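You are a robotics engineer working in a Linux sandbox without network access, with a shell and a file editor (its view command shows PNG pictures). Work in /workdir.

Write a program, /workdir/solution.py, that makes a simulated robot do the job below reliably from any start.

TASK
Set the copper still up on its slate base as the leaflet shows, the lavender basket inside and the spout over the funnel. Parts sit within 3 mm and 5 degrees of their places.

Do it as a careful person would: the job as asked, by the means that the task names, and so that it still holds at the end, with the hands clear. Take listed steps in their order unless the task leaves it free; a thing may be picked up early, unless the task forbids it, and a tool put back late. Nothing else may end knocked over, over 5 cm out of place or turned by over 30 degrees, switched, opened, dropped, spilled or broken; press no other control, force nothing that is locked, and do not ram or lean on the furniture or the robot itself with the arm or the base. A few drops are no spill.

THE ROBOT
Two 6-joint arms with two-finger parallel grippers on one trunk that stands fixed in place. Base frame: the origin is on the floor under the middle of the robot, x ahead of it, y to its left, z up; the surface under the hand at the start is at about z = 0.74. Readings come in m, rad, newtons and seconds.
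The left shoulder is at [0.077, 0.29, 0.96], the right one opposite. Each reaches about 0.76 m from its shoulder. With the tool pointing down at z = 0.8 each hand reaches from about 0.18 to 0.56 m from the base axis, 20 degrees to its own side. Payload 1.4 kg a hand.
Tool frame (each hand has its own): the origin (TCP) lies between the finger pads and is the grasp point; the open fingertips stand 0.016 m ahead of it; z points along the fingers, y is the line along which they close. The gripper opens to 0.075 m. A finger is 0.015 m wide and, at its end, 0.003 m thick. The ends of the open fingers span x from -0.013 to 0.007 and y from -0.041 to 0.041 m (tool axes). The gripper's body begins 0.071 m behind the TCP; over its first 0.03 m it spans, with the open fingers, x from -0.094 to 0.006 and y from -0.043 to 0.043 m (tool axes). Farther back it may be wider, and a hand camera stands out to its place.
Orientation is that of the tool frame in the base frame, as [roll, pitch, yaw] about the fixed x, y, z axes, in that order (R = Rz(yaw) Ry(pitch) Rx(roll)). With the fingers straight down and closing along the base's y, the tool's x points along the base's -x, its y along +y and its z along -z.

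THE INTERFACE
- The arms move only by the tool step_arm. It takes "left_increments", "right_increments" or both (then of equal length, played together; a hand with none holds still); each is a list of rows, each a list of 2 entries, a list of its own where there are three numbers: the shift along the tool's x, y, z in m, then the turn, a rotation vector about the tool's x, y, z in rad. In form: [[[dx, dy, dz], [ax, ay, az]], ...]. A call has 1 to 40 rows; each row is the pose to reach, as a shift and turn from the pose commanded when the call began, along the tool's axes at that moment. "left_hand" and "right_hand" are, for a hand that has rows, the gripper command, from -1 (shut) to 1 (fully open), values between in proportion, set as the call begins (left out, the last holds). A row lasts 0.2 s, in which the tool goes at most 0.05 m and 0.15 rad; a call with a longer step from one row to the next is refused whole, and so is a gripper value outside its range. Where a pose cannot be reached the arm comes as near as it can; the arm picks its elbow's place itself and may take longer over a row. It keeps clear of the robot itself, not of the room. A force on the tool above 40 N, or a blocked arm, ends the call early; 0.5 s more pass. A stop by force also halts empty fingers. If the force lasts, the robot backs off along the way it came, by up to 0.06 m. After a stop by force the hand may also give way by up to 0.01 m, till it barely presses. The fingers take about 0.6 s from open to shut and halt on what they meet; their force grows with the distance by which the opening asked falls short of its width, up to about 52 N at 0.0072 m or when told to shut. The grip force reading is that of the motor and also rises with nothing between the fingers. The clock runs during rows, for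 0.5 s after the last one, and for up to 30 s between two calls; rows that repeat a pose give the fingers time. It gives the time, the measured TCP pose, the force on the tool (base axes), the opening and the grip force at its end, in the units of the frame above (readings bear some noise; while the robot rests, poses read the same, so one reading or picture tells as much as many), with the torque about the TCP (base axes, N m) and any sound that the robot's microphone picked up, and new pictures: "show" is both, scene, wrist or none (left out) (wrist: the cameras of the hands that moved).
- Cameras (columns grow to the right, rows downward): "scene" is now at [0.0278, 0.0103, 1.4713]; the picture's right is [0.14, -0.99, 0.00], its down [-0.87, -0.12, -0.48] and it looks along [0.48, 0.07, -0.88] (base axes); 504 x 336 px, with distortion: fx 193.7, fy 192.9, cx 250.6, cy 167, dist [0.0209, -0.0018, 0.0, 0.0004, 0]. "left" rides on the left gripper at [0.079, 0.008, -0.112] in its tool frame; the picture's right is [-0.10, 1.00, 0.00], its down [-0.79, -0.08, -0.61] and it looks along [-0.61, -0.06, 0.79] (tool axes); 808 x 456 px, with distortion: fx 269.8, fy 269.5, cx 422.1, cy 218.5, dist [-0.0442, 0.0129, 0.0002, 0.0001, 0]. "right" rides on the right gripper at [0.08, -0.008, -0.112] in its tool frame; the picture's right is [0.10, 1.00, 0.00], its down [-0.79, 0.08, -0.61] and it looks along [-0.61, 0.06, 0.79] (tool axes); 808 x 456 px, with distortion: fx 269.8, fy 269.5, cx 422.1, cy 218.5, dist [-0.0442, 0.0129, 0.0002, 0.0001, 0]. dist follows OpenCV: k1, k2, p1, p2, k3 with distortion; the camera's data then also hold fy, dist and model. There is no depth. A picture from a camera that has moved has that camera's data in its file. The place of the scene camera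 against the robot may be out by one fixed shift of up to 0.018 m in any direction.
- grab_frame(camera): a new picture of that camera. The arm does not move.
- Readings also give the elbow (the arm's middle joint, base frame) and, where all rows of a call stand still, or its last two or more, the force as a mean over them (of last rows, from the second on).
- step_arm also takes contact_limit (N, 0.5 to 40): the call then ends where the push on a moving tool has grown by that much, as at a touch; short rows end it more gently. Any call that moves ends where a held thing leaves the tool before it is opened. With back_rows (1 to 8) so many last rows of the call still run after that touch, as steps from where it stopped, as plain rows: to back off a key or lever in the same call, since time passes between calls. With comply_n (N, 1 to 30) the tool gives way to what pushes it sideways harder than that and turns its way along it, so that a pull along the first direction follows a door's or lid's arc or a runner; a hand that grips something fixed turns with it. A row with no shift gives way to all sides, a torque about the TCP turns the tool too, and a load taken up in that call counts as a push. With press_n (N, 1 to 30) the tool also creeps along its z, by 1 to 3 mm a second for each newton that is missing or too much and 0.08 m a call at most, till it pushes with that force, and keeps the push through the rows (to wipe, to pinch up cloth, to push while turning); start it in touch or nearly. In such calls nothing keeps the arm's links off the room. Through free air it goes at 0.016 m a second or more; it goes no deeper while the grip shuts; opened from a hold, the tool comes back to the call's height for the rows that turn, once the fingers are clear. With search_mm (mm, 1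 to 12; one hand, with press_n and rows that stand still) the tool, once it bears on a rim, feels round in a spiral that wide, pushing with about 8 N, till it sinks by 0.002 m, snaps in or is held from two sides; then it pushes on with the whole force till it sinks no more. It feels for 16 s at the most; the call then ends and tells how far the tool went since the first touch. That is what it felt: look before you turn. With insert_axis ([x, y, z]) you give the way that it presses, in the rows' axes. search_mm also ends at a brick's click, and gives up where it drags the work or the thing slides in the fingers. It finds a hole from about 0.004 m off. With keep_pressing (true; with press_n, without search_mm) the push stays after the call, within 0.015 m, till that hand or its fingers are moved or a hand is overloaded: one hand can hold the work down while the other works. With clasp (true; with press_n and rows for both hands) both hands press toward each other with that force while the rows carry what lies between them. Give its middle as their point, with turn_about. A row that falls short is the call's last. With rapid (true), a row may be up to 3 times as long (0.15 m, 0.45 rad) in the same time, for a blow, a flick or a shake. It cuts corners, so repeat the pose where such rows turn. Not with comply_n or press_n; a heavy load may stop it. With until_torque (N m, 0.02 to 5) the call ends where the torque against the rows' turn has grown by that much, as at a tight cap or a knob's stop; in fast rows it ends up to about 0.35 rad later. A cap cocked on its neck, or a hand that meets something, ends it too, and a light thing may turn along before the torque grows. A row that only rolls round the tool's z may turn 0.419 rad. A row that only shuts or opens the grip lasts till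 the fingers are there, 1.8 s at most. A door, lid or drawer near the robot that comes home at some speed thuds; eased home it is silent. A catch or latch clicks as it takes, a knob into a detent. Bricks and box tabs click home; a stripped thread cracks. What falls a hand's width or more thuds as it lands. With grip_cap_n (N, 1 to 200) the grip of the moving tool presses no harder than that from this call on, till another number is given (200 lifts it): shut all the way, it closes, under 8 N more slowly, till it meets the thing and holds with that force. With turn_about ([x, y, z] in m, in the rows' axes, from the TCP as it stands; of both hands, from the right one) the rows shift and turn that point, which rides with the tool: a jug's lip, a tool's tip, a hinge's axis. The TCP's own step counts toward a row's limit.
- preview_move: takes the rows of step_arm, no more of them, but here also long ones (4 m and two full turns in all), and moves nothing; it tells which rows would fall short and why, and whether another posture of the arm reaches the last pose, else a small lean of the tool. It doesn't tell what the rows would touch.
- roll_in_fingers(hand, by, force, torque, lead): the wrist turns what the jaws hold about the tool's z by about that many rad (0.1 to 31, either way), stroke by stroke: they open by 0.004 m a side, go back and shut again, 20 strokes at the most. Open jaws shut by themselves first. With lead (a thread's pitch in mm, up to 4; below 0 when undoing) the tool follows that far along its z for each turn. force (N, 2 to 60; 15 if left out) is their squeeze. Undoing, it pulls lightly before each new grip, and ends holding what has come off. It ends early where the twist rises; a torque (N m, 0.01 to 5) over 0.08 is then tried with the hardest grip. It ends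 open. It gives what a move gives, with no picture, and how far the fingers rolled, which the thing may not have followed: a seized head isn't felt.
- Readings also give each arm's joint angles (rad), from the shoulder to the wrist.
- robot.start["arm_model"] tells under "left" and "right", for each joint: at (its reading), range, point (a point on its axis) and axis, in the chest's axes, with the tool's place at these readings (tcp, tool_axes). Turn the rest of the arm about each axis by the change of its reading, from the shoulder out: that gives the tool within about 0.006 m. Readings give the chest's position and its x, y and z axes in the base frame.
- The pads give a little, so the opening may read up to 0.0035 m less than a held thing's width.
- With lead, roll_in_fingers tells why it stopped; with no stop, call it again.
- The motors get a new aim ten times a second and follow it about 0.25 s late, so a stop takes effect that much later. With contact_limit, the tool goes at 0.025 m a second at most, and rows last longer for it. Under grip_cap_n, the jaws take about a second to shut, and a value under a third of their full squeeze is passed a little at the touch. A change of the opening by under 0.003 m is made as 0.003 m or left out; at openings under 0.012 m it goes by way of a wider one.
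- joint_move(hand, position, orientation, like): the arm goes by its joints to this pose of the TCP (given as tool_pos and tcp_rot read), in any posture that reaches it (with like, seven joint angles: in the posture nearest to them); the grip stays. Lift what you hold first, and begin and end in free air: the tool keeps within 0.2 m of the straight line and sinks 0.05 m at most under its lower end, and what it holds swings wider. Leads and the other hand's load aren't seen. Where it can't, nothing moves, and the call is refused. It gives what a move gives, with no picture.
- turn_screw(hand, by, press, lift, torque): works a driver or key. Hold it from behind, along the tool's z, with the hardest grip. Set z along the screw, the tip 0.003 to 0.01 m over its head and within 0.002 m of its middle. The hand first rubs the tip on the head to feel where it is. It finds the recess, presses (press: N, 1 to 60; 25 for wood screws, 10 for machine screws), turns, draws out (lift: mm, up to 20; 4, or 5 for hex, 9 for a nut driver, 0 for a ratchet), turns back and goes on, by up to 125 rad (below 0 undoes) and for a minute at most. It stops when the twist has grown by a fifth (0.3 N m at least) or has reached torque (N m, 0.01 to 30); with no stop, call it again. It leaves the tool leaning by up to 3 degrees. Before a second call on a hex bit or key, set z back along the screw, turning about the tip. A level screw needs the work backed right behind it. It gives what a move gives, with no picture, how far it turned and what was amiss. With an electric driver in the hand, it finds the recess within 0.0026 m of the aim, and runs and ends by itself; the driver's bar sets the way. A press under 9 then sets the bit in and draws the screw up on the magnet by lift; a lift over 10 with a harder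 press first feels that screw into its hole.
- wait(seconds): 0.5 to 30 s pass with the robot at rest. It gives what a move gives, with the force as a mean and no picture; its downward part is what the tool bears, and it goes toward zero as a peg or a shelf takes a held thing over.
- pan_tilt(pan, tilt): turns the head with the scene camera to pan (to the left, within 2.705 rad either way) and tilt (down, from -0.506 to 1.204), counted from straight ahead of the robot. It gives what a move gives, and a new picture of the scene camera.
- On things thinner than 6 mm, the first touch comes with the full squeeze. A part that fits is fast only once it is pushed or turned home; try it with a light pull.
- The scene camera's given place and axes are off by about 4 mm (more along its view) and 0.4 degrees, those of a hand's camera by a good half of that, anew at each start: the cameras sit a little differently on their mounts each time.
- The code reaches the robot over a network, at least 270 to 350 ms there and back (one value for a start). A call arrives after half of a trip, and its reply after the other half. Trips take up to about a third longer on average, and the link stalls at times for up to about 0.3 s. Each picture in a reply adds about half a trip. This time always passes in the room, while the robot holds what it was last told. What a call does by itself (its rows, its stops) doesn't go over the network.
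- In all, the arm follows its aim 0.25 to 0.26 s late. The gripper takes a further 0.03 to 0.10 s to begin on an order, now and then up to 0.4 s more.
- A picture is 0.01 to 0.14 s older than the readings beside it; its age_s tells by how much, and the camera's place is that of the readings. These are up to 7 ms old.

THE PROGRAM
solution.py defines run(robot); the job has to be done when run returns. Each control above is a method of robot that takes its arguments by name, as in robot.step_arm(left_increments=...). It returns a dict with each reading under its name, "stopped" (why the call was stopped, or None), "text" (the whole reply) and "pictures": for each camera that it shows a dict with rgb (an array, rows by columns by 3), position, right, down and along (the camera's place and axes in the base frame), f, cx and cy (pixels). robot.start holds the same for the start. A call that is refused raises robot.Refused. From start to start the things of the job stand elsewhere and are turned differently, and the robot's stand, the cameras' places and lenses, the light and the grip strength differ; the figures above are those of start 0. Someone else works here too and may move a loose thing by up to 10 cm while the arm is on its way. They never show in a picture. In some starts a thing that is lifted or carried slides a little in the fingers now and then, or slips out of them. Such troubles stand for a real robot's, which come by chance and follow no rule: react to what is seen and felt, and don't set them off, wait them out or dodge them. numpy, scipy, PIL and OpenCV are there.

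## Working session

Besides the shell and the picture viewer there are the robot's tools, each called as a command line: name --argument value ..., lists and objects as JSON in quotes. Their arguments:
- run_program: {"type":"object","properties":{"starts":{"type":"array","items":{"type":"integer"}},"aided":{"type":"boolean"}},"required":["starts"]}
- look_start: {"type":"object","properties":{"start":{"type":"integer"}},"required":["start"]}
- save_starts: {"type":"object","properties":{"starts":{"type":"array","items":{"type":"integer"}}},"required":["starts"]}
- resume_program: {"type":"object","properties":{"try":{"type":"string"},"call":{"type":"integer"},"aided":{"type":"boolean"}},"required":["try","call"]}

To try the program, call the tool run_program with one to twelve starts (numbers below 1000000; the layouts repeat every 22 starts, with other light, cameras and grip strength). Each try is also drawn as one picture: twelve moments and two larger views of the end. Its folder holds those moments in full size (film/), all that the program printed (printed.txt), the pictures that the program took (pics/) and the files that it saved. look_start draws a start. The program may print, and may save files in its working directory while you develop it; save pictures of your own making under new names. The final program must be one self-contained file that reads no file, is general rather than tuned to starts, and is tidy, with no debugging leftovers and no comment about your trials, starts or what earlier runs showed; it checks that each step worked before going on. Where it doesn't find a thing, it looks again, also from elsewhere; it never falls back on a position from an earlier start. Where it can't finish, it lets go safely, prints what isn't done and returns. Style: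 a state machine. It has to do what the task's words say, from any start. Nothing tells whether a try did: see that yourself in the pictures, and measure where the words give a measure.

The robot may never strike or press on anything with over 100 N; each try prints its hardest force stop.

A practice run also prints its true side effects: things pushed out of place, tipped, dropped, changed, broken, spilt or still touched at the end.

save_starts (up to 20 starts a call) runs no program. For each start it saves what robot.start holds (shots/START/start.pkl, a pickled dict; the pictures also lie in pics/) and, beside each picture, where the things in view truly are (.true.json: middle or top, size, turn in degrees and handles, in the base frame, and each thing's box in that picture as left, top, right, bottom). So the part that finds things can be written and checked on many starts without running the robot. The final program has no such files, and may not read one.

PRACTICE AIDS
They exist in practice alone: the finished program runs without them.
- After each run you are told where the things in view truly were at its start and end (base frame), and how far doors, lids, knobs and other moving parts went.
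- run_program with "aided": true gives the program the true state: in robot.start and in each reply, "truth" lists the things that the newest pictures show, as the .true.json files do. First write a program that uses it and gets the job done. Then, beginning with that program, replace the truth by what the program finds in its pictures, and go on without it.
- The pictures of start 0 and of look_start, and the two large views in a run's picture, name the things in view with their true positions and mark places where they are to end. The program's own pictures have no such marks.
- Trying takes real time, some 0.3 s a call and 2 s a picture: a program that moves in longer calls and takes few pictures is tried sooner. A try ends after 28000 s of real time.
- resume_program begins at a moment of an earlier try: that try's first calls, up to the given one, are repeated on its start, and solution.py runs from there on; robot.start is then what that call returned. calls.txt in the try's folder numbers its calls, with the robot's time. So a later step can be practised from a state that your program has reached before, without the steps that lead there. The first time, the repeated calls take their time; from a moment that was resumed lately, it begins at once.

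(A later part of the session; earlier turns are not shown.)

```bash
cd /workdir && cat src/30_shapes.py src/65_plan.py
```

```text
# ---------------------------------------------------------------- shapes (mm)

FINGER_SECTIONS = (
    (-60, (6.1, 1.1), (8.8, 21.7), (-88.3, 25.7), -79.8), (-50, (5.6, 1.4), (9, 20.1), (-72.8, 23.7), -61.1),
    (-40, (5.4, 1.6), (8.7, 16.5), (-56.3, 18.8), -44.5), (-30, (5.4, 1.3), (8.7, 12.3), (-43.7, 14.9), -36.5),
    (-20, (5.6, 0.8), (8.5, 8.3), (-34.7, 10.5), -30.2), (-10, (5.8, 0.3), (8, 5.6), (-26.1, 6.9), -24.2),
    (0, (6.1, 0.1), (7.9, 4.1), (-17.3, 5.1), -17.7), (8, (6.1, -0.1), (7.7, 2.8), (-9.6, 3.7), -10.9),
    (14.8, (5.8, -0.1), (6.8, 2.1), (-3.4, 2.5), -4.5))
FINGERS = {side: Mesh(loft([[(x, side * y, z) for x, y in (a, b, c, (d, 0))][::side]
                            for z, a, b, c, d in FINGER_SECTIONS], "iron")) for side in (1, -1)}
PALM = Mesh(box((-94, -44, -100), (10, 44, -60), "iron"))


def fingers_at(gap):
    return [(mesh, shift(y=side * gap / 2)) for side, mesh in FINGERS.items()]


def stand(radius, height):
    inner = radius - 4.1
    legs = [box((inner + 0.8, -8, 12), (radius - 0.7, 8, height - 12.5), "iron", pose(rot_z(k * 90 * DEG)))
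            for k in range(4)]
    return Mesh(lathe((inner, 0, "iron"), (radius, 0), (radius, 12.5), (inner, 12.5), (inner, 0)),
                lathe((inner, height - 13, "iron"), (radius, height - 13), (radius, height), (inner + 1.1, height),
                      (inner, height - 1.5), (inner, height - 13)), *legs)


def ring(x, inner, outer):
    return lathe((inner, 18, "brass"), (outer, 18), (outer - 1.3, 26), (inner + 1.1, 26), (inner, 18), at=shift(x * MM))


def slab(length, width):
    corners = np.array([(-1, -1), (1, -1), (1, 1), (-1, 1)])
    return loft([[(*xy, z) for xy in corners * (length / 2 - bevel, width / 2 - bevel)]
                 for bevel, z in ((2, 0), (0, 2), (0, 16.6), (1.4, 18))], "slate")


def drilled(x):
    return lathe((0, 19, "hole"), (7, 19), (7, 20.1), (0, 20.1), sides=16, at=shift(x * MM))


WIDE_RING, MIDDLE_RING, SMALL_RING = -92.8, 47.5, 119.8
PEG = ((0, -13, "brass"), (3, -13), (5, -9), (5, 0), (10.3, 0), (10.3, 5))
HOLES = (2.5, 62.5, 132.5)
MESHES = {
    "base": Mesh(slab(315.4, 130.1),
                 ring(WIDE_RING, 26.9, 44.4), ring(MIDDLE_RING, 25.6, 34.4), ring(SMALL_RING, 23.8, 28.6)),
    "burner": Mesh(lathe((0, 0, "brass"), (24, 0), (24.9, 1.3), (24.9, 21.5), (20.5, 27.4), (7, 30.1), (7, 38),
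                         (3.1, 38, "white"), (3.1, 44), (0, 44))),
    "wide stand": stand(50.2, 60),
    "boiler": Mesh(lathe((0, 0, "copper"), (44, 0), (44, 8), (50.9, 8), (53.7, 15.6), (55, 29.4), (52.3, 43),
                         (44.5, 54.5), (34.6, 60), (34.6, 62), (28.8, 62), (28.8, 77), (25.6, 77, "inside"),
                         (25.6, 20), (0, 20))),
    "basket": Mesh(lathe((0, 0, "steel"), (22.5, 0), (23.7, 2), (23.7, 33.7), (28, 33.7), (28, 35.8),
                         (23.4, 35.8, "lavender"), (3.9, 40, "brass"), (3.9, 44.7), (6.9, 44.7), (6.9, 56.5),
                         (5, 59), (0, 59))),
    "dome": Mesh(lathe((0, 40, "inside"), (31, 30), (31, 0, "copper"), (34, 0), (34, 16.7), (39.5, 23), (41.9, 32.6),
                       (39.2, 42.6), (27.9, 53), (11.5, 63.3), (11.5, 83), (8.6, 83, "inside"), (6.7, 77), (6.7, 60),
                       (0, 60))),
    "flask": Mesh(lathe((0, 0, "glass"), (22, 0), (22, 8.6, "navy"), (22, 25.4, "glass"), (22, 30.7), (11.5, 43.2),
                        (11.5, 55), (7.9, 55, "inside"), (7.9, 35), (0, 35))),
    "funnel": Mesh(lathe((3.7, 0, "white"), (5, 0), (6, 13), (20.1, 25.2), (20.1, 30.8, "navy"), (20.3, 34),
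                         (18.3, 34, "white"), (18.3, 25.2), (3.7, 14.9, "inside"), (3.7, 0))),
    "tall stand": stand(40.2, 90),
    "pot": Mesh(lathe((0, 0, "copper"), (34, 0), (34, 8), (41, 8), (41, 65.8), (37.8, 65.8, "inside"),
                      (37.8, 15), (0, 15)),
                lathe((0, 50, "brass"), (11.5, 50), (11.5, 90), (8.6, 90, "inside"), (6.7, 84), (6.7, 70), (0, 70)),
                bent_tube((40, 23.5), (72.3, 18.5), (72.3, 6), 5, 3, "brass", 12)),
    "pipe": Mesh(lathe(*PEG, (9.4, 5), (9.4, 40), (6.3, 40, "inside"), (4.7, 36), (4.7, 20), (0, 20), sides=32),
                 bent_tube((7, 25), (140, 5.9), (140, -23), 13, 6, "copper"),
                 lathe(*PEG, (0, 5), sides=32, at=shift(140 * MM, 0, -25 * MM))),
    "thermometer": Mesh(lathe((0, 0, "steel"), (1.5, 0), (3.4, 4), (3.4, 14, "cork"), (9.2, 14), (9.2, 26),
                              (5.9, 26, "white"), (5.9, 59), (3.8, 62), (0, 62), sides=24)),
    "block": Mesh(box((-162.5, -24, 0), (162.5, 24, 20), "oak"), box((-157.5, -20, 20), (-117.5, 20, 45), "oak"),
                  *map(drilled, HOLES)),
}
MASS = {"burner": 0.07, "wide stand": 0.19, "boiler": 0.33, "basket": 0.07, "dome": 0.12, "flask": 0.045, "funnel": 0.02,
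        "tall stand": 0.19, "pot": 0.26, "pipe": 0.1, "thermometer": 0.02}
# ---------------------------------------------------------------- grasps and moves

SPINS = np.arange(0, 360, 15) * DEG
FINGERTIP = np.array([-1.5, 0, 14.8]) * MM
FULL_GAP = 75 * MM
STANDOFF = 38 * MM
GRASP = np.dtype([("tool", float, (4, 4)), ("point", float, 3), ("width", float), ("gap", float), ("cost", float),
                  ("kind", int)])
Move = collections.namedtuple("Move", "cost hand grasp goal onto")


def back(distance):
    return shift(z=-distance)


def band(frames, width, depths, tilts, cost=0.0, square=0, rooms=(9, 5)):
    """Grasps across a width (mm), closing along the y of each frame; the tips pass its origin by a depth.

    They lean from its z by the tilts (degrees); those that lean by `square` are the surest.
    """
    rows = []
    for depth, tilt, room in itertools.product(depths, tilts, rooms):
        row = np.zeros(len(frames), GRASP)
        row["tool"] = frames @ pose(rot_y(np.pi - tilt * DEG)) @ shift(*depth * MM * Z - FINGERTIP)
        row["point"], row["width"], row["gap"] = frames[:, :3, 3], width * MM, min((width + 2 * room) * MM, FULL_GAP)
        row["cost"] = cost + ((abs(tilt) - square) / 30) ** 2 + (max(depths) - depth) / 2
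        rows.append(row)
    return rows


def around(z, width, depths, cost=0.0, most=100, **options):
    return band(shift(z=z * MM) @ pose(rot_z(SPINS)), width, depths, range(-most, most + 1, 10), cost, **options)


def hoop(radius, z):
    return [row for side in (1, -1) for row in band(
        pose(rot_z(SPINS)) @ pose(rot_z(side * np.pi / 2), (radius * MM, 0, z * MM)), 4.1, (10,), range(-40, 41, 10))]


def along_pipe():
    slope, rows = np.arctan2(19.1, 133), []
    for x, half in itertools.product((42, 62, 88, 114), (0, SPINS[1] / 2)):
        frames = pose(rot_y(np.pi / 2 + slope), (x * MM, 0, (25 - (x - 7) * np.tan(slope)) * MM)) @ pose(rot_z(SPINS + half))
        rows += band(frames, 12, (9, 6.5, 4), (-115, -90, -65, 65, 90, 115), ((x - 62) / 40) ** 2, 90, (9, 5, 3))
    for x, z in ((0, 2.5), (140, -22.5)):
        rows += band(shift(x * MM, 0, z * MM) @ pose(rot_z(SPINS)), 20.6, (6,), range(-140, 141, 20), 14, 90)
    return rows


def along_thermometer():
    return [row for z, width, cost in ((45, 11.8, 0), (54, 11.8, 2), (20, 18.4, 4))
            for row in around(z, width, (5, 3.5), cost, 140, square=60, rooms=(9, 5, 3))]


BANDS = {"burner": lambda: around(17, 49.8, (4.5, 3)), "wide stand": lambda: hoop(48.15, 53.5),
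         "boiler": lambda: around(70, 57.6, (6, 4.5, 3)), "basket": lambda: around(50.5, 13.8, (7, 5)),
         "dome": lambda: around(73.5, 23, (7.5, 5)), "flask": lambda: around(23, 44, (8, 6)) + around(49, 23, (5,), 1),
         "funnel": lambda: around(29.5, 40.4, (7, 5)), "tall stand": lambda: hoop(38.15, 83.5),
         "pot": lambda: around(79, 23, (10, 6)), "pipe": along_pipe,
         "thermometer": along_thermometer}


def tightness(clearance, usual, least):
    return np.where(clearance > least, np.square(usual / np.maximum(clearance, least)), np.inf)


@functools.cache
def grasps(name):
    """A table of grasps with a column for each spin. Those of one kind differ only in depth and opening."""
    table = np.array(BANDS[name]())
    tools, distance = table["tool"].reshape(-1, 4, 4), MESHES[name].distance
    fingers, radii = finger_points(table["gap"].ravel())
    near = np.min([(distance(apply(tools @ back(d), fingers)) - radii).min(1) for d in (0, 8 * MM, 16 * MM)], 0)
    far = (distance(apply(tools, HAND_SPHERES[:, :3])) - HAND_SPHERES[:, 3]).min(1)
    table["cost"] += (tightness(near, 3.5 * MM, 1.2 * MM) + tightness(far, 6 * MM, 2 * MM)).reshape(table.shape)
    places = np.column_stack([tools[:, :3, :3].reshape(-1, 9), table["point"].reshape(-1, 3)]).round(3) + 0.0
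    table["kind"] = np.unique(places, axis=0, return_inverse=True)[1].reshape(table.shape)
    return table[np.isfinite(table["cost"]).any(1)]


def alike_spins(name):
    """Which spins of a grasp are the same by the part's symmetry."""
    period = 1 if name in ROUND else len(SPINS) // 4 if "stand" in name else len(SPINS)
    return np.subtract.outer(np.arange(len(SPINS)), np.arange(len(SPINS))) % period == 0


def above_table(tools, gaps):
    fingers, radii = finger_points(gaps, FINGER_SPHERES[::4])
    return (((apply(tools, fingers)[..., 2] - radii).min(-1) > TABLE_Z)
            & ((apply(tools, HAND_SPHERES[:, :3])[..., 2] - HAND_SPHERES[:, 3]).min(-1) > TABLE_Z))


class Planner:
    """Chooses hand and grasp. Where one grasp can't serve both ends, the part goes by the table or the other hand."""

    STOPOVER_COST = 8.0

    def __init__(self, world, room):
        self.world, self.room = world, room
        self.random = np.random.default_rng(0)
        self.mishaps = {hand: [] for hand in HANDS}

    def strain(self, hand, tools):
        """The cost of reaching tool poses, with the ways to them and up from them, and of earlier mishaps there."""
        stops = (tools, tools @ back(STANDOFF), shift(z=50 * MM) @ tools)
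        margin = np.min([self.world.arms[hand].solve(M)[1] for M in stops], 0)
        cost = np.where(margin > 0.05, np.square(np.maximum(0.3 - margin, 0) / 0.12), np.inf)
        for M in self.mishaps[hand]:
            cost += 3 * np.exp(-np.square((tools - M)[..., :3, :] / (0.7, 0.7, 0.7, 0.04)).sum((-1, -2)))
        return cost

    def rate(self, hand, name, M, table):
        """For each grasp of a table, the cost of holding the part so at the pose M."""
        tools = M @ table["tool"]
        cost = np.where(np.isfinite(table["cost"]) & above_table(tools, table["gap"]), self.strain(hand, tools), np.inf)
        cost += 6 * behind_deck((tools @ back(STANDOFF) @ MOUNT[hand])[..., :3, 3], tools[..., :3, 3])
        least = np.full(cost.shape + (3,), np.inf)
        for rise, retreat in ((0, 0), (0, 15 * MM), (0, STANDOFF), (25 * MM, 0), (50 * MM, 0)):
            left = np.isfinite(cost) & (least[..., 1:].min(-1) > 0)
            if left.any():
                stops = shift(z=rise) @ tools[left] @ back(retreat)
                least[left] = np.minimum(least[left], self.room.clearances(hand, stops, table["gap"][left], [name]))
        return (cost + tightness(least[..., 0] + 2 * MM, 4 * MM, 2.5 * MM) + tightness(least[..., 1], 4 * MM, 0.5 * MM)
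                + tightness(least[..., 2], 12 * MM, 2 * MM))

    def direct(self, hand, name, seat, pick, put):
        table, solve = grasps(name), self.world.arms[hand].solve
        q0, q1 = (solve(M @ table["tool"])[0] for M in (self.world.things[name].pose, seat))
        cost = (table["cost"] + pick)[:, :, None] + put[:, None] + np.where(alike_spins(name), 0, np.inf)
        cost += 0.3 * np.abs(q0[:, :, None] - q1[:, None])[..., 3:].sum(-1)
        kind, i, j = np.unravel_index(cost.argmin(), cost.shape)
        return Move(cost[kind, i, j], hand, table[kind, i], seat @ pose(rot_z(SPINS[j] - SPINS[i])), "seat")

    @contextlib.contextmanager
    def built_up_to(self, step):
        """Imagines the parts before a step of the leaflet in their seats."""
        things = self.world.things
        loose = {name: things[name].pose for name in list(SEATS)[:list(SEATS).index(step)]}
        for name in loose:
            things[name].pose = things["base"].pose @ SEATS[name].pose
        try:
            yield
        finally:
            for name, M in loose.items():
                things[name].pose = M

    def time_to_fetch(self, name):
        """The step before which a part has to be brought out, as the still would be in the way later; or None."""
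        def cost(step):
            """The mean of the three best grasps at a step; a missing one counts as a poor one."""
            with self.built_up_to(step), self.room.arms_parked():
                costs = np.min([table["cost"] + self.rate(hand, name, M, table) for hand in HANDS], 0).ravel()
            return np.r_[np.minimum(costs[cheapest(costs, 3, table["kind"].ravel())], 40), 20, 20, 20][:3].mean() + 20 * np.isinf(costs).all()

        table, M = grasps(name), self.world.things[name].pose
        steps, at_its_turn = list(SEATS)[:list(SEATS).index(name)], cost(name)
        if at_its_turn < self.STOPOVER_COST or not steps:
            return None
        costs = np.array([cost(step) for step in steps])
        return steps[np.flatnonzero(costs <= costs.min() + 1)[-1]] if costs.min() < at_its_turn - self.STOPOVER_COST else None

    def choose(self, name, seat, ways, giver=None):
        """The best next move of a part onto its seat, the table or into the air; or None."""
        hands = [hand for hand in HANDS if hand != giver]
        table, M = grasps(name), self.world.things[name].pose
        with self.room.arms_parked(hands):
            picks = {hand: self.rate(hand, name, M, table) for hand in hands}
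        with self.built_up_to(name), self.room.arms_parked():
            puts = {hand: self.rate(hand, name, seat, table) for hand in HANDS}
        moves = [self.direct(hand, name, seat, picks[hand], puts[hand]) for hand in hands if "seat" in ways]
        if all(move.cost > 2 * self.STOPOVER_COST for move in moves):
            firsts = {hand: (table["cost"] + picks[hand]).ravel() for hand in hands}
            seconds = {hand: (table["cost"] + np.where(alike_spins(name), puts[hand][:, None], np.inf).min(-1)).ravel()
                       for hand in HANDS}
            handed_on = {hand: np.minimum(cost, table["cost"].ravel() + 3 * self.STOPOVER_COST) for hand, cost in seconds.items()}
            for onto, poses, costs in self.stopovers(name):
                if onto in ways and len(poses):
                    rest = handed_on if (name, onto) == ("pipe", "table") else seconds
                    with self.room.arms_parked():
                        moves += self.by_way_of(name, onto, poses, costs, firsts, rest)
        return min((move for move in moves if np.isfinite(move.cost)), key=lambda move: move.cost, default=None)

    def stopovers(self, name):
        """Sets of poses, each alike but for place and yaw, in which a part can wait for a new grasp; with costs."""
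        mesh, random = MESHES[name], self.random
        rests = [("table", roll, TABLE_Z) for roll in resting_rolls(name)[:2 if name in ("pipe", "funnel") else 1]]
        if name == "pipe":
            rests += [("table", 72 * DEG, TABLE_Z), ("table", -72 * DEG, TABLE_Z)]
            rests += itertools.product(["air"], np.array([0, 30, -30, 60, -60]) * DEG, (0.85, 0.94))
        for onto, roll, height in rests:
            x, y, yaw = random.uniform((0.2, -0.4, 0), (0.58, 0.5, 2 * np.pi), (3000 if onto == "table" else 600, 3)).T
            poses = pose(rot_z(yaw), np.column_stack([x, y, 0 * x])) @ lying(mesh, rot_x(roll), height)
            points = apply(poses, mesh.spheres[::3, :3])
            free = self.room.distances(points, 0, [name]).min(1)
            if onto == "table":
                free = np.minimum(free, (points[..., :2] - (self.room.near_edge, self.room.right_edge)).min((1, 2)))
            cost = tightness(free, 35 * MM, 15 * MM)
            chosen = cheapest(cost + random.uniform(0, 6, len(cost)), 400)
            yield onto, poses[chosen], cost[chosen]

    def by_way_of(self, name, onto, poses, costs, firsts, seconds):
        """Moves to the best of some stopover poses, each with the cost of the whole way to the seat."""
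        table, moves = grasps(name).ravel(), []
        level = above_table(poses[0] @ table["tool"], table["gap"])
        for giver, taker in itertools.product(firsts, seconds):
            a, b = (cheapest(np.where(level, cost, np.inf), 70, table["kind"]) for cost in (firsts[giver], seconds[taker]))
            if not len(a) or not len(b) or (onto == "air" and giver == taker):
                continue
            first = costs[:, None] + firsts[giver][a] + self.strain(giver, poses[:, None] @ table["tool"][a])
            second = seconds[taker][b] + self.strain(taker, poses[:, None] @ table["tool"][b])
            crowding = hands_crowding(table[a], table[b]) if onto == "air" else np.zeros((len(a), len(b)))
            second = (np.float32(second)[:, None] + np.float32(crowding)).min(-1)
            k, i = np.unravel_index(cheapest((first + second).ravel(), 120), first.shape)
            if not len(k):
                continue
            first = costs[k] + firsts[giver][a[i]] + self.rate(giver, name, poses[k], table[a[i]])
            for n in cheapest(first + second[k, i], 5, k):
                M, grasp, parked = poses[k[n]], table[a[i[n]]], dict(self.room.bodies)
                if onto == "air":
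                    self.room.set_arm(giver, M @ grasp["tool"], grasp["gap"])
                with self.built_up_to(name):
                    rest = (seconds[taker][b] + self.rate(taker, name, M, table[b])).min()
                self.room.bodies = parked
                moves.append(Move(first[n] + rest + self.STOPOVER_COST, giver, grasp, M, onto))
        return moves

    def outlet(self, hand, name, grasp, goal, onto):
        """Where a held part can go with the grasp as it now is: its goal, a like seat, else the table; or None."""
        options = [] if goal is None else [(onto, goal[None], 0.0)]
        if onto == "seat":
            options.append((onto, goal @ pose(rot_z(SPINS[alike_spins(name)[0]])), 3.0))
        for way, poses, costs in itertools.chain(options, (entry for entry in self.stopovers(name) if entry[0] == "table")):
            costs = costs + self.rate(hand, name, poses, np.repeat(grasp[None], len(poses)))
            if np.isfinite(costs).any():
                return Move(costs.min(), hand, grasp, poses[costs.argmin()], way)
        return None

    def lookout(self, hand, places, weights, gap, load, earlier):
        """The worth of a hand's best free view of some weighted places, away from earlier views; and the tool's pose."""
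        yaw, pitch, roll, distance = self.random.uniform((-2.2, -0.2, -1.9, 0.08), (2.2, 1.1, 1.9, 0.3), (1500, 4)).T
        targets = places[self.random.choice(len(places), len(yaw), p=weights / weights.sum())]
        tools = pose(pointing_down(yaw, pitch, roll), targets) @ pose(p=-distance[:, None] * Z)
        tools = np.concatenate([tools[self.world.arms[hand].solve(tools)[1] > 0.15], PARK[hand][None]])
        cameras = tools @ MOUNT[hand]
        worth = sharpness(cameras, places) * weights
        worth /= 1 + tightness(self.room.clearances(hand, tools, gap, load=load, rough=True).min(1), 20 * MM, 30 * MM)[:, None]
        for view in earlier:
            worth *= 1 - np.exp(-np.square((cameras[:, :3, 3] - view.eye) / 0.12).sum(1, keepdims=True))
        best = np.argsort(-worth.sum(1))[:20]
        worth = [worth[k] @ in_sight(cameras[k, :3, 3], places, self.world.obstacles()) for k in best]
        return max(worth), tools[best[np.argmax(worth)]]


def sharpness(cameras, places):
    """From 0 to 1: how well hand cameras at poses show each of some places."""
    x, y, z = np.moveaxis(apply(inverse(cameras), places), -1, 0)
    framed = (np.abs(x) < 1.3 * z) & (np.abs(y) < 0.72 * z) & ((y < -0.12 * z) | (np.abs(x) > 0.7 * z))
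    return framed * np.minimum(0.2 ** 2 / (x * x + y * y + z * z), 1)


def cheapest(costs, count, kinds=None):
    """The indices of the lowest finite costs, only one of each kind."""
    order = np.argsort(costs, kind="stable")
    if kinds is not None:
        order = order[np.sort(np.unique(kinds[order], return_index=True)[1])]
    return order[np.isfinite(costs[order])][:count]


def hands_crowding(firsts, seconds):
    """The cost of two hands holding one part at once, for each pair of grasps."""
    def spheres(table):
        fingers, radii = finger_points(table["gap"], FINGER_SPHERES[::6])
        solid = np.vstack([HAND_SPHERES[:32:2], HAND_SPHERES[32:], (*-HAND, 50 * MM)])
        return np.concatenate([apply(table["tool"], fingers), apply(table["tool"], solid[:, :3])], 1), np.r_[radii, solid[:, 3]]

    (a, radii), (b, _) = spheres(firsts), spheres(seconds)
    gaps = [(cdist(b.reshape(-1, 3), one) - radii).min(1).reshape(b.shape[:2]) - radii for one in a]
    return tightness(np.min(gaps, -1), 25 * MM, 10 * MM)


# ---------------------------------------------------------------- the leaflet

def on_base(ring, height, yaw=0):
    return pose(rot_z(yaw * DEG), (ring * MM, 0, height * MM))


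Seat = collections.namedtuple("Seat", "pose support depth cover")
SEATS = {  # in the leaflet's order: the pose on the base, what carries the part, how deep it enters, and what goes over it
    "burner": Seat(on_base(WIDE_RING, 18), "base", 8 * MM, "wide stand"),
    "wide stand": Seat(on_base(WIDE_RING, 18, 45), "base", 8 * MM, "boiler"),
    "boiler": Seat(on_base(WIDE_RING, 70), "wide stand", 8 * MM, "basket"),
    "basket": Seat(on_base(WIDE_RING, 113.3), "boiler", 34 * MM, "dome"),
    "dome": Seat(on_base(WIDE_RING, 132), "boiler", 16 * MM, "pipe"),
    "flask": Seat(on_base(SMALL_RING, 18), "base", 8 * MM, "funnel"),
    "funnel": Seat(on_base(SMALL_RING, 59.6), "flask", 14.4 * MM, "pot"),
    "tall stand": Seat(on_base(MIDDLE_RING, 18, 45), "base", 8 * MM, "pot"),
    "pot": Seat(on_base(MIDDLE_RING, 100), "tall stand", 8 * MM, "pipe"),
    "pipe": Seat(on_base(WIDE_RING, 215), "dome", 13 * MM, "thermometer"),
    "thermometer": Seat(on_base(WIDE_RING, 241), "pipe", 14 * MM, None)}
```

```bash
cd /workdir && cat src/40_vision.py
```

```text
# ---------------------------------------------------------------- pictures and the fit of outlines

BEARINGS = 8


def tool_pose(reply, hand):
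    R = Rotation.from_euler("xyz", reply[hand + "_tcp_rot"]).as_matrix()
    return pose(R, reply[hand + "_tool_pos"])


def sample(image, uv, method=cv2.INTER_LINEAR):
    """The image's values at pixel places (..., 2)."""
    flat = np.asarray(uv, np.float32).reshape(-1, 2)
    padded = np.vstack([flat, np.zeros((-len(flat) % 1024 + 1024, 2), np.float32)]).reshape(-1, 1024, 2)
    values = cv2.remap(image, padded, None, method, borderMode=cv2.BORDER_REPLICATE)
    return values.reshape((-1,) + image.shape[2:])[:len(flat)].reshape(uv.shape[:-1] + image.shape[2:])


class View:
    """One picture of a hand camera, with the arm's state when it was taken."""

    def __init__(self, calibration, picture, q, gap):
        self.calibration, self.hand, self.q, self.gap = calibration, calibration.hand, q, gap
        self.rgb = picture["rgb"]
        self.focal = np.array([picture["f"], picture.get("fy", picture["f"])])
        self.middle = np.array([picture["cx"], picture["cy"]])
        self.distortion = picture.get("dist", np.zeros(5))
        self.play = np.zeros(6)
        r, g, b = self.rgb.astype(np.float32).transpose(2, 0, 1)
        self.planes = np.dstack([(r + g + b) / 3, 1.2 * (r - g), 1.2 * (g - b)])
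        self.update()
        self.clear = self.clear_of_gripper()
        self.distances = self.edge_distances()
        self.tones = self.tones_against_table()

    def update(self):
        self.frames = self.calibration.frames(self.q, self.play)
        self.tool = self.frames[-1]
        self.camera = self.tool @ self.calibration.mount()
        self.eye = self.camera[:3, 3]

    def project(self, points):
        """Pixel places of points of the room, and whether they fall into the picture."""
        local = (points - self.eye) @ self.camera[:3, :3]
        xy = np.clip(local[..., :2] / np.maximum(local[..., 2:], 1e-3), -2.2, 2.2)
        k1, k2, p1, p2, k3 = self.distortion
        x, y = xy[..., 0], xy[..., 1]
        r2 = x * x + y * y
        radial = 1 + r2 * (k1 + r2 * (k2 + r2 * k3))
        u = (x * radial + 2 * p1 * x * y + p2 * (r2 + 2 * x * x)) * self.focal[0] + self.middle[0]
        v = (y * radial + p1 * (r2 + 2 * y * y) + 2 * p2 * x * y) * self.focal[1] + self.middle[1]
        rows, columns = self.rgb.shape[:2]
        inside = (local[..., 2] > 0.02) & (u > 3) & (u < columns - 4) & (v > 3) & (v < rows - 4)
        return np.stack([u, v], -1), inside

    def clear_of_gripper(self):
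        """A mask of the pixels that the hand's own body and fingers leave free."""
        mask = np.ones(self.rgb.shape[:2], np.uint8)
        for mesh, M in [(PALM, np.eye(4))] + fingers_at(self.gap):
            for quad in self.project(apply(self.tool @ M, mesh.quads))[0]:
                cv2.fillConvexPoly(mask, quad.round().astype(np.int32), 0)
        return cv2.erode(mask, np.ones((7, 7), np.uint8))

    def tones_against_table(self):
        """Brightness, redness and blueness as logarithms, with the table top's own at zero."""
        r, g, b = np.log(cv2.GaussianBlur(self.rgb, (0, 0), 0.6).astype(np.float32) + 8).transpose(2, 0, 1)
        tones = np.dstack([(r + g + b) / 3, r - g, b - g])
        spots = np.mgrid[0.18:0.62:0.008, -0.25:0.55:0.008, TABLE_Z:1].reshape(3, -1).T
        uv, seen = self.sees(spots)
        table = sample(tones, uv[seen]) if seen.sum() > 100 else tones[self.clear > 0][::50]
        low, high = np.percentile(table[:, 0], (45, 90))
        return tones - np.median(table[(table[:, 0] >= low) & (table[:, 0] <= high)], 0)

    def edge_distances(self):
        """One picture below the other for each bearing: quarter pixels to the nearest edge of that bearing."""
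        smooth = cv2.GaussianBlur(self.planes, (0, 0), 0.8)
        du, dv = (cv2.Sobel(smooth, cv2.CV_32F, k, 1 - k) / 8 for k in (1, 0))
        uu, vv, uv = (du * du).sum(2), (dv * dv).sum(2), (du * dv).sum(2)
        bearing = np.arctan2(2 * uv, uu - vv) / 2
        strength = 1000 * np.sqrt(uu + vv) / (smooth[..., 0] + 30)
        edges = cv2.Canny(*((strength * f(bearing)).astype(np.int16) for f in (np.cos, np.sin)), 30, 55, L2gradient=True)
        edges = (edges > 0) & (self.clear > 0)
        steps = bearing / np.pi * BEARINGS
        others = [~edges | (np.abs((steps - k + BEARINGS / 2) % BEARINGS - BEARINGS / 2) > 0.9) for k in range(BEARINGS)]
        distances = [cv2.distanceTransform(mask.astype(np.uint8), cv2.DIST_L2, 3) for mask in others]
        return np.minimum(4 * np.vstack(distances), 255).astype(np.uint8)

    def distance_to_edge(self, uv, normal):
        rows = self.rgb.shape[0]
        bearing = np.round(np.arctan2(normal[:, 1], normal[:, 0]) / np.pi * BEARINGS) % BEARINGS
        places = np.stack([uv[..., 0], np.clip(uv[..., 1], 0, rows - 1) + np.float32(rows * bearing)], -1)
        return sample(self.distances, places, cv2.INTER_NEAREST) / np.float32(4)

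    def sees(self, points):
        uv, inside = self.project(points)
        return uv, inside & (sample(self.clear, uv, cv2.INTER_NEAREST) > 0)

    def edges_across(self, uv, normal, reach):
        """The strongest edges on short lines across an outline: their offsets (px) and contrasts."""
        steps = np.arange(-reach - 1, reach + 1.25, 0.5)
        tangent = normal[:, ::-1] * (1, -1)
        lines = uv[:, None] + steps[:, None] * normal[:, None]
        profile = sum(sample(self.planes, lines + k * tangent[:, None], cv2.INTER_CUBIC) for k in (-1, 0, 1)) / 3
        slope = np.linalg.norm(profile[:, 3:] - profile[:, :-3], axis=2)
        a, b, c = slope[:, :-2], slope[:, 1:-1], slope[:, 2:]
        peak = (b > a) & (b >= c)
        offset = steps[1:-4] + 0.75 + peak * 0.25 * (a - c) / np.minimum(a - 2 * b + c, -1e-6)
        contrast = peak * b / ((profile[:, 4:-1, 0] + profile[:, 1:-4, 0]) / 2 + 30)
        best = np.argsort(-contrast, axis=1)[:, :4]
        return np.take_along_axis(offset, best, 1), np.take_along_axis(contrast, best, 1)


def behind_deck(eyes, points):
    """Whether the robot's own deck hides points from eyes above it."""
    ahead, down = DECK_FRONT + 8 * MM - eyes[..., 0], eyes[..., 2] - DECK_TOP
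    return (ahead > 0) & (down * (points - eyes)[..., 0] < ahead * (eyes - points)[..., 2])


def in_sight(eye, points, obstacles):
    """Which points are behind none of some meshes at their poses."""
    seen, points = ~behind_deck(eye, points), points + 2 * MM * unit(eye - points)
    for mesh, M in obstacles:
        back = inverse(M)
        seen[seen] = mesh.cast(apply(back, eye), apply(back, points[seen]))[0] > 1
    return seen


class Outline:
    """What a view should show of a mesh at a pose."""

    def __init__(self, view, mesh, M, others=(), spacing=3.0, masked=True):
        points, normal, rim, face = mesh.outline(apply(inverse(M), view.eye), spacing / view.focal[0])
        points, normal = apply(M, points), normal @ M[:3, :3].T
        uv, seen = view.sees(points) if masked else view.project(points)
        seen[seen] = in_sight(view.eye, points[seen], others)
        self.points, self.uv, self.rim, self.stuff = points[seen], uv[seen], rim[seen], mesh.stuff[face[seen]]
        normal, self.round = normal[seen], mesh.round[face[seen]]
        along = unit(np.cross(self.points - view.eye, normal))
        self.normal = unit(view.project(self.points + 1e-4 * along)[0] - self.uv)[:, ::-1] * (1, -1)
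        gain = ((view.project(self.points + 1e-4 * normal)[0] - self.uv) * self.normal).sum(1) / 1e-4
        self.normal *= np.sign(gain)[:, None]
        pull = normal * np.abs(gain)[:, None]
        facet_moment = self.round * (np.cross(self.points - M[:3, 3], pull) @ M[:3, 2])
        self.wrench = np.hstack([pull, np.cross(self.points, pull) - np.outer(facet_moment, M[:3, 2])])

    def __len__(self):
        return len(self.uv)

    def only(self, chosen):
        for field in ("points", "uv", "rim", "round", "stuff", "normal", "wrench"):
            setattr(self, field, getattr(self, field)[chosen])
        return self

    def flow(self, view):
        """How the pixels move with each part of a twist."""
        ways = [np.broadcast_to(axis, self.points.shape) for axis in (X, Y, Z)]
        ways += [np.cross(axis, self.points) for axis in (X, Y, Z)]
        return np.stack([(view.project(self.points + 1e-4 * way)[0] - self.uv) / 1e-4 for way in ways], -1)

    def match(self, view, reach):
        """For each point, the offset of the likeliest edge and a weight for it."""
        offset, contrast = view.edges_across(self.uv, self.normal, reach)
        merit = np.clip(contrast - 0.04, 0, 0.25) ** 1.5 * np.exp(-0.5 * (2.5 * offset / reach) ** 2)
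        best = merit.argmax(1)[:, None]
        offset, merit = np.take_along_axis(offset, best, 1)[:, 0], np.take_along_axis(merit, best, 1)[:, 0]
        return offset, merit / (merit + 0.008) / (1 + (3 * offset / reach) ** 2) * np.where(self.rim, 1, 0.6)


def finger_outlines(view):
    fingers = [(mesh, view.tool @ M) for mesh, M in fingers_at(view.gap)]
    outlines = [Outline(view, *finger, [other], masked=False) for finger, other in zip(fingers, fingers[::-1])]
    return [o.only(o.rim & (apply(inverse(view.tool), o.points)[:, 2] > -44 * MM)) for o in outlines]


def twists_about(point, R=np.eye(3)):
    """Columns: shifts along, and turns about, the axes R set at a point."""
    return np.block([[R, np.cross(point, R.T).T], [np.zeros((3, 3)), R]])


class Thing:
    """A thing's pose is in the room's frame, or in the tool frame of the hand that holds it."""

    def __init__(self, name, mesh, slot):
        self.name, self.mesh, self.slot = name, mesh, slice(slot, slot + 6)
        self.pose, self.holder = None, None

    def centre(self):
        return apply(self.pose, self.mesh.centre)


class World:
    """All that is estimated, with one covariance: both arms' calibrations and the things' poses."""

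    EDGE_NOISE = 0.5
    FREE_POINTS = 30

    def __init__(self):
        size = len(Calibration.SPREAD)
        self.arms = {hand: Calibration(hand) for hand in HANDS}
        self.arm_slot = {hand: slice(k * size, (k + 1) * size) for k, hand in enumerate(HANDS)}
        self.things = {name: Thing(name, mesh, 2 * size + 6 * k) for k, (name, mesh) in enumerate(MESHES.items())}
        self.first_covariance = np.diag(np.r_[Calibration.SPREAD, Calibration.SPREAD, np.ones(6 * len(MESHES))] ** 2)
        seats = np.r_[16:22, size + 16:size + 22]
        self.first_covariance[np.ix_(seats, seats)] += np.tile(np.diag(Calibration.TRUNK_SPREAD ** 2), (2, 2))
        self.covariance = self.first_covariance.copy()
        self.tools = {}

    def put(self, name, M, spread, holder=None, about=(0, 0, 0)):
        """Sets a thing's pose afresh. The spread is of shifts, and of turns about a point of its mesh."""
        thing = self.things[name]
        thing.pose, thing.holder = M.copy(), holder
        self.covariance[thing.slot, :] = self.covariance[:, thing.slot] = 0
        ways = twists_about(M[:3, :3] @ about) * spread
        self.covariance[thing.slot, thing.slot] = ways @ ways.T

    def age(self):
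        """Lets all estimates grow a little less sure."""
        drift = [0.015 * Calibration.SPREAD] * 2 + [np.repeat([0.12 * MM, 0.04 * DEG], 3)] * len(self.things)
        self.covariance += np.diag(np.concatenate(drift) ** 2)

    def known(self):
        return [name for name, thing in self.things.items() if thing.pose is not None]

    def in_room(self, thing, view=None):
        if thing.holder is None:
            return thing.pose
        return (view.tool if view is not None and view.hand == thing.holder else self.tools[thing.holder]) @ thing.pose

    def obstacles(self, view=None, but=None):
        return [(thing.mesh, self.in_room(thing, view)) for thing in self.things.values()
                if thing.pose is not None and thing.name != but]

    def outline(self, view, name, M=None, spacing=3.0):
        thing = self.things[name]
        return Outline(view, thing.mesh, self.in_room(thing, view) if M is None else M, self.obstacles(view, name), spacing)

    def snapshot(self):
        return ({hand: arm.values.copy() for hand, arm in self.arms.items()}, self.covariance.copy(),
                {name: (None if t.pose is None else t.pose.copy(), t.holder) for name, t in self.things.items()})

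    def restore(self, snapshot, views=(), plays=None):
        values, covariance, poses = snapshot
        self.covariance = covariance.copy()
        for hand in HANDS:
            self.arms[hand].values = values[hand].copy()
        for name, (M, holder) in poses.items():
            self.things[name].pose, self.things[name].holder = None if M is None else M.copy(), holder
        for k, view in enumerate(views):
            view.play[:] = plays[k] if plays else 0
            view.update()

    def motions(self, view, play_slot, size):
        """How the tool and the camera of a view move with each unknown."""
        slot, twists = self.arm_slot[view.hand].start, joint_twists(view.frames)
        tool = np.zeros((6, size))
        tool[:, slot:slot + 6], tool[:, play_slot] = twists + view.calibration.seat_twists(), twists
        tool[:, slot + 6:slot + 10] = (twists * view.calibration.torques(view.frames))[:, 1:5]
        tool[:, slot + 16:slot + 22] = twists_about(Calibration.CHEST)
        camera = tool.copy()
        camera[:, slot + 10:slot + 16] = twists_about(view.eye, view.camera[:3, :3])
        return tool, camera

    def search(self, views, names):
        """A coarse step for all estimates: tries many within their spread and keeps the best on the edges."""
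        count = len(self.covariance)
        root, seen = np.linalg.cholesky(self.covariance), []
        for view in views:
            view.update()
            tool, camera = self.motions(view, slice(count, count + 6), count + 6)
            for outline, motion in filter(None, (self.relative_motion(view, n, tool, camera, 3) for n in names)):
                if len(outline) >= 8:
                    seen.append((view, outline, motion[:, :count] @ root))
        if not seen:
            return np.zeros(count)
        total = sum(len(outline) for _, outline, _ in seen)
        seen = [(view, outline.only(slice(None, None, total // 400 + 1)), motion) for view, outline, motion in seen]
        flows = [outline.flow(view) @ motion for view, outline, motion in seen]
        stacked = np.concatenate(flows).reshape(-1, count)
        power, ways = np.linalg.eigh(stacked.T @ stacked / (len(stacked) / 2))
        ways, pixels = ways[:, power > 0.3], np.sqrt(power[power > 0.3])
        if not len(pixels):
            return np.zeros(count)
        flows = [np.float32(flow @ ways).reshape(-1, len(pixels)).T for flow in flows]
        random = np.random.default_rng(0)
        tries = random.normal(0, 1.3, (int(np.clip(20 * np.prod(np.maximum(pixels / 2, 1)), 300, 4000)), len(pixels)))
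        blur = max(2.0, pixels.max() / 3)
        while True:
            score = -0.004 * (tries ** 2).sum(1)
            for (view, outline, _), flow in zip(seen, flows):
                uv = np.float32(outline.uv) + (np.float32(tries) @ flow).reshape(len(tries), -1, 2)
                near = 1 / (1 + (view.distance_to_edge(uv, outline.normal) / blur) ** 2)
                score += near @ np.where(outline.rim, 1, 0.6) / (len(stacked) / 2)
            best = tries[np.argsort(-score)[:max(5, len(tries) // 40)]]
            if blur < 1.2:
                return root @ ways @ best[0]
            blur *= 0.75
            tries = np.vstack([best, np.repeat(best, 24, 0)])
            tries[len(best):] += random.normal(0, 1, tries[len(best):].shape) * np.minimum(0.7, 0.8 * blur / pixels)

    def fit(self, views, names, reaches=(4, 3, 2, 1.5), fingers=False, search=False, afresh=False):
        """Moves all estimates so that the named things' outlines lie on edges in the views."""
        count = len(self.covariance)
        size = count + 6 * len(views)
        prior = np.zeros((size, size))
        prior[:count, :count] = np.linalg.inv(self.covariance)
        prior[count:, count:] = np.diag(np.tile(Calibration.PLAY ** -2, len(views)))
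        moved = np.zeros(size)
        if afresh:
            moved[count:] = np.concatenate([view.play for view in views])
            for hand, arm in self.arms.items():
                moved[self.arm_slot[hand]] = arm.values - arm.USUAL
        if search:
            step = np.r_[self.search(views, names), np.zeros(size - count)]
            moved += step
            self.advance(step, views)
        for reach in reaches:
            normal, pull = prior.copy(), -prior @ moved
            for k, view in enumerate(views):
                view.update()
                tool, camera = self.motions(view, slice(count + 6 * k, count + 6 * k + 6), size)
                seen = [self.relative_motion(view, name, tool, camera, reach) for name in names]
                if fingers:
                    seen += [(outline, tool - camera) for outline in finger_outlines(view)]
                for outline, motion in filter(None, seen):
                    if len(outline) < 8:
                        continue
                    offset, weight = outline.match(view, reach)
                    weight *= min(1, self.FREE_POINTS / (weight.sum() + 1e-9)) / max(self.EDGE_NOISE, reach / 6) ** 2
                    weighted = outline.wrench.T * weight
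                    normal += motion.T @ (weighted @ outline.wrench) @ motion
                    pull += motion.T @ (weighted @ offset)
            step = np.linalg.solve(normal, pull)
            moved += step
            self.advance(step, views)
        self.covariance = np.linalg.inv(normal)[:count, :count]

    def relative_motion(self, view, name, tool, camera, reach):
        """A thing's outline in a view, and how it moves against the camera with each unknown."""
        thing = self.things[name]
        if thing.pose is None or thing.holder not in (None, view.hand):
            return None
        M = self.in_room(thing, view)
        if not view.project(apply(M, thing.mesh.corners[::7]))[1].any():
            return None
        if thing.holder is None:
            motion = -camera
            motion[:, thing.slot] = twists_about(M[:3, 3])
        else:
            motion = tool - camera
            motion[:, thing.slot] = twists_about(M[:3, 3], view.tool[:3, :3])
        return self.outline(view, name, M, max(2.5, reach)), motion

    def advance(self, step, views):
        for hand in HANDS:
            self.arms[hand].values += step[self.arm_slot[hand]]
        for thing in self.things.values():
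            if thing.pose is not None:
                thing.pose = nudged(thing.pose, step[thing.slot])
        for view, change in zip(views, step[len(self.covariance):].reshape(-1, 6)):
            view.play += change
            view.update()

    def support(self, views, name, M=None):
        """The share of a thing's visible rim that lies on an edge, and how many rim points are visible."""
        good = total = 0
        for view in views:
            outline = self.outline(view, name, M)
            if len(outline):
                offset, contrast = view.edges_across(outline.uv, outline.normal, 2)
                good += (((np.abs(offset) < 1.0) & (contrast > 0.07)).any(1) & outline.rim).sum()
                total += outline.rim.sum()
        return good / max(total, 1), total
```

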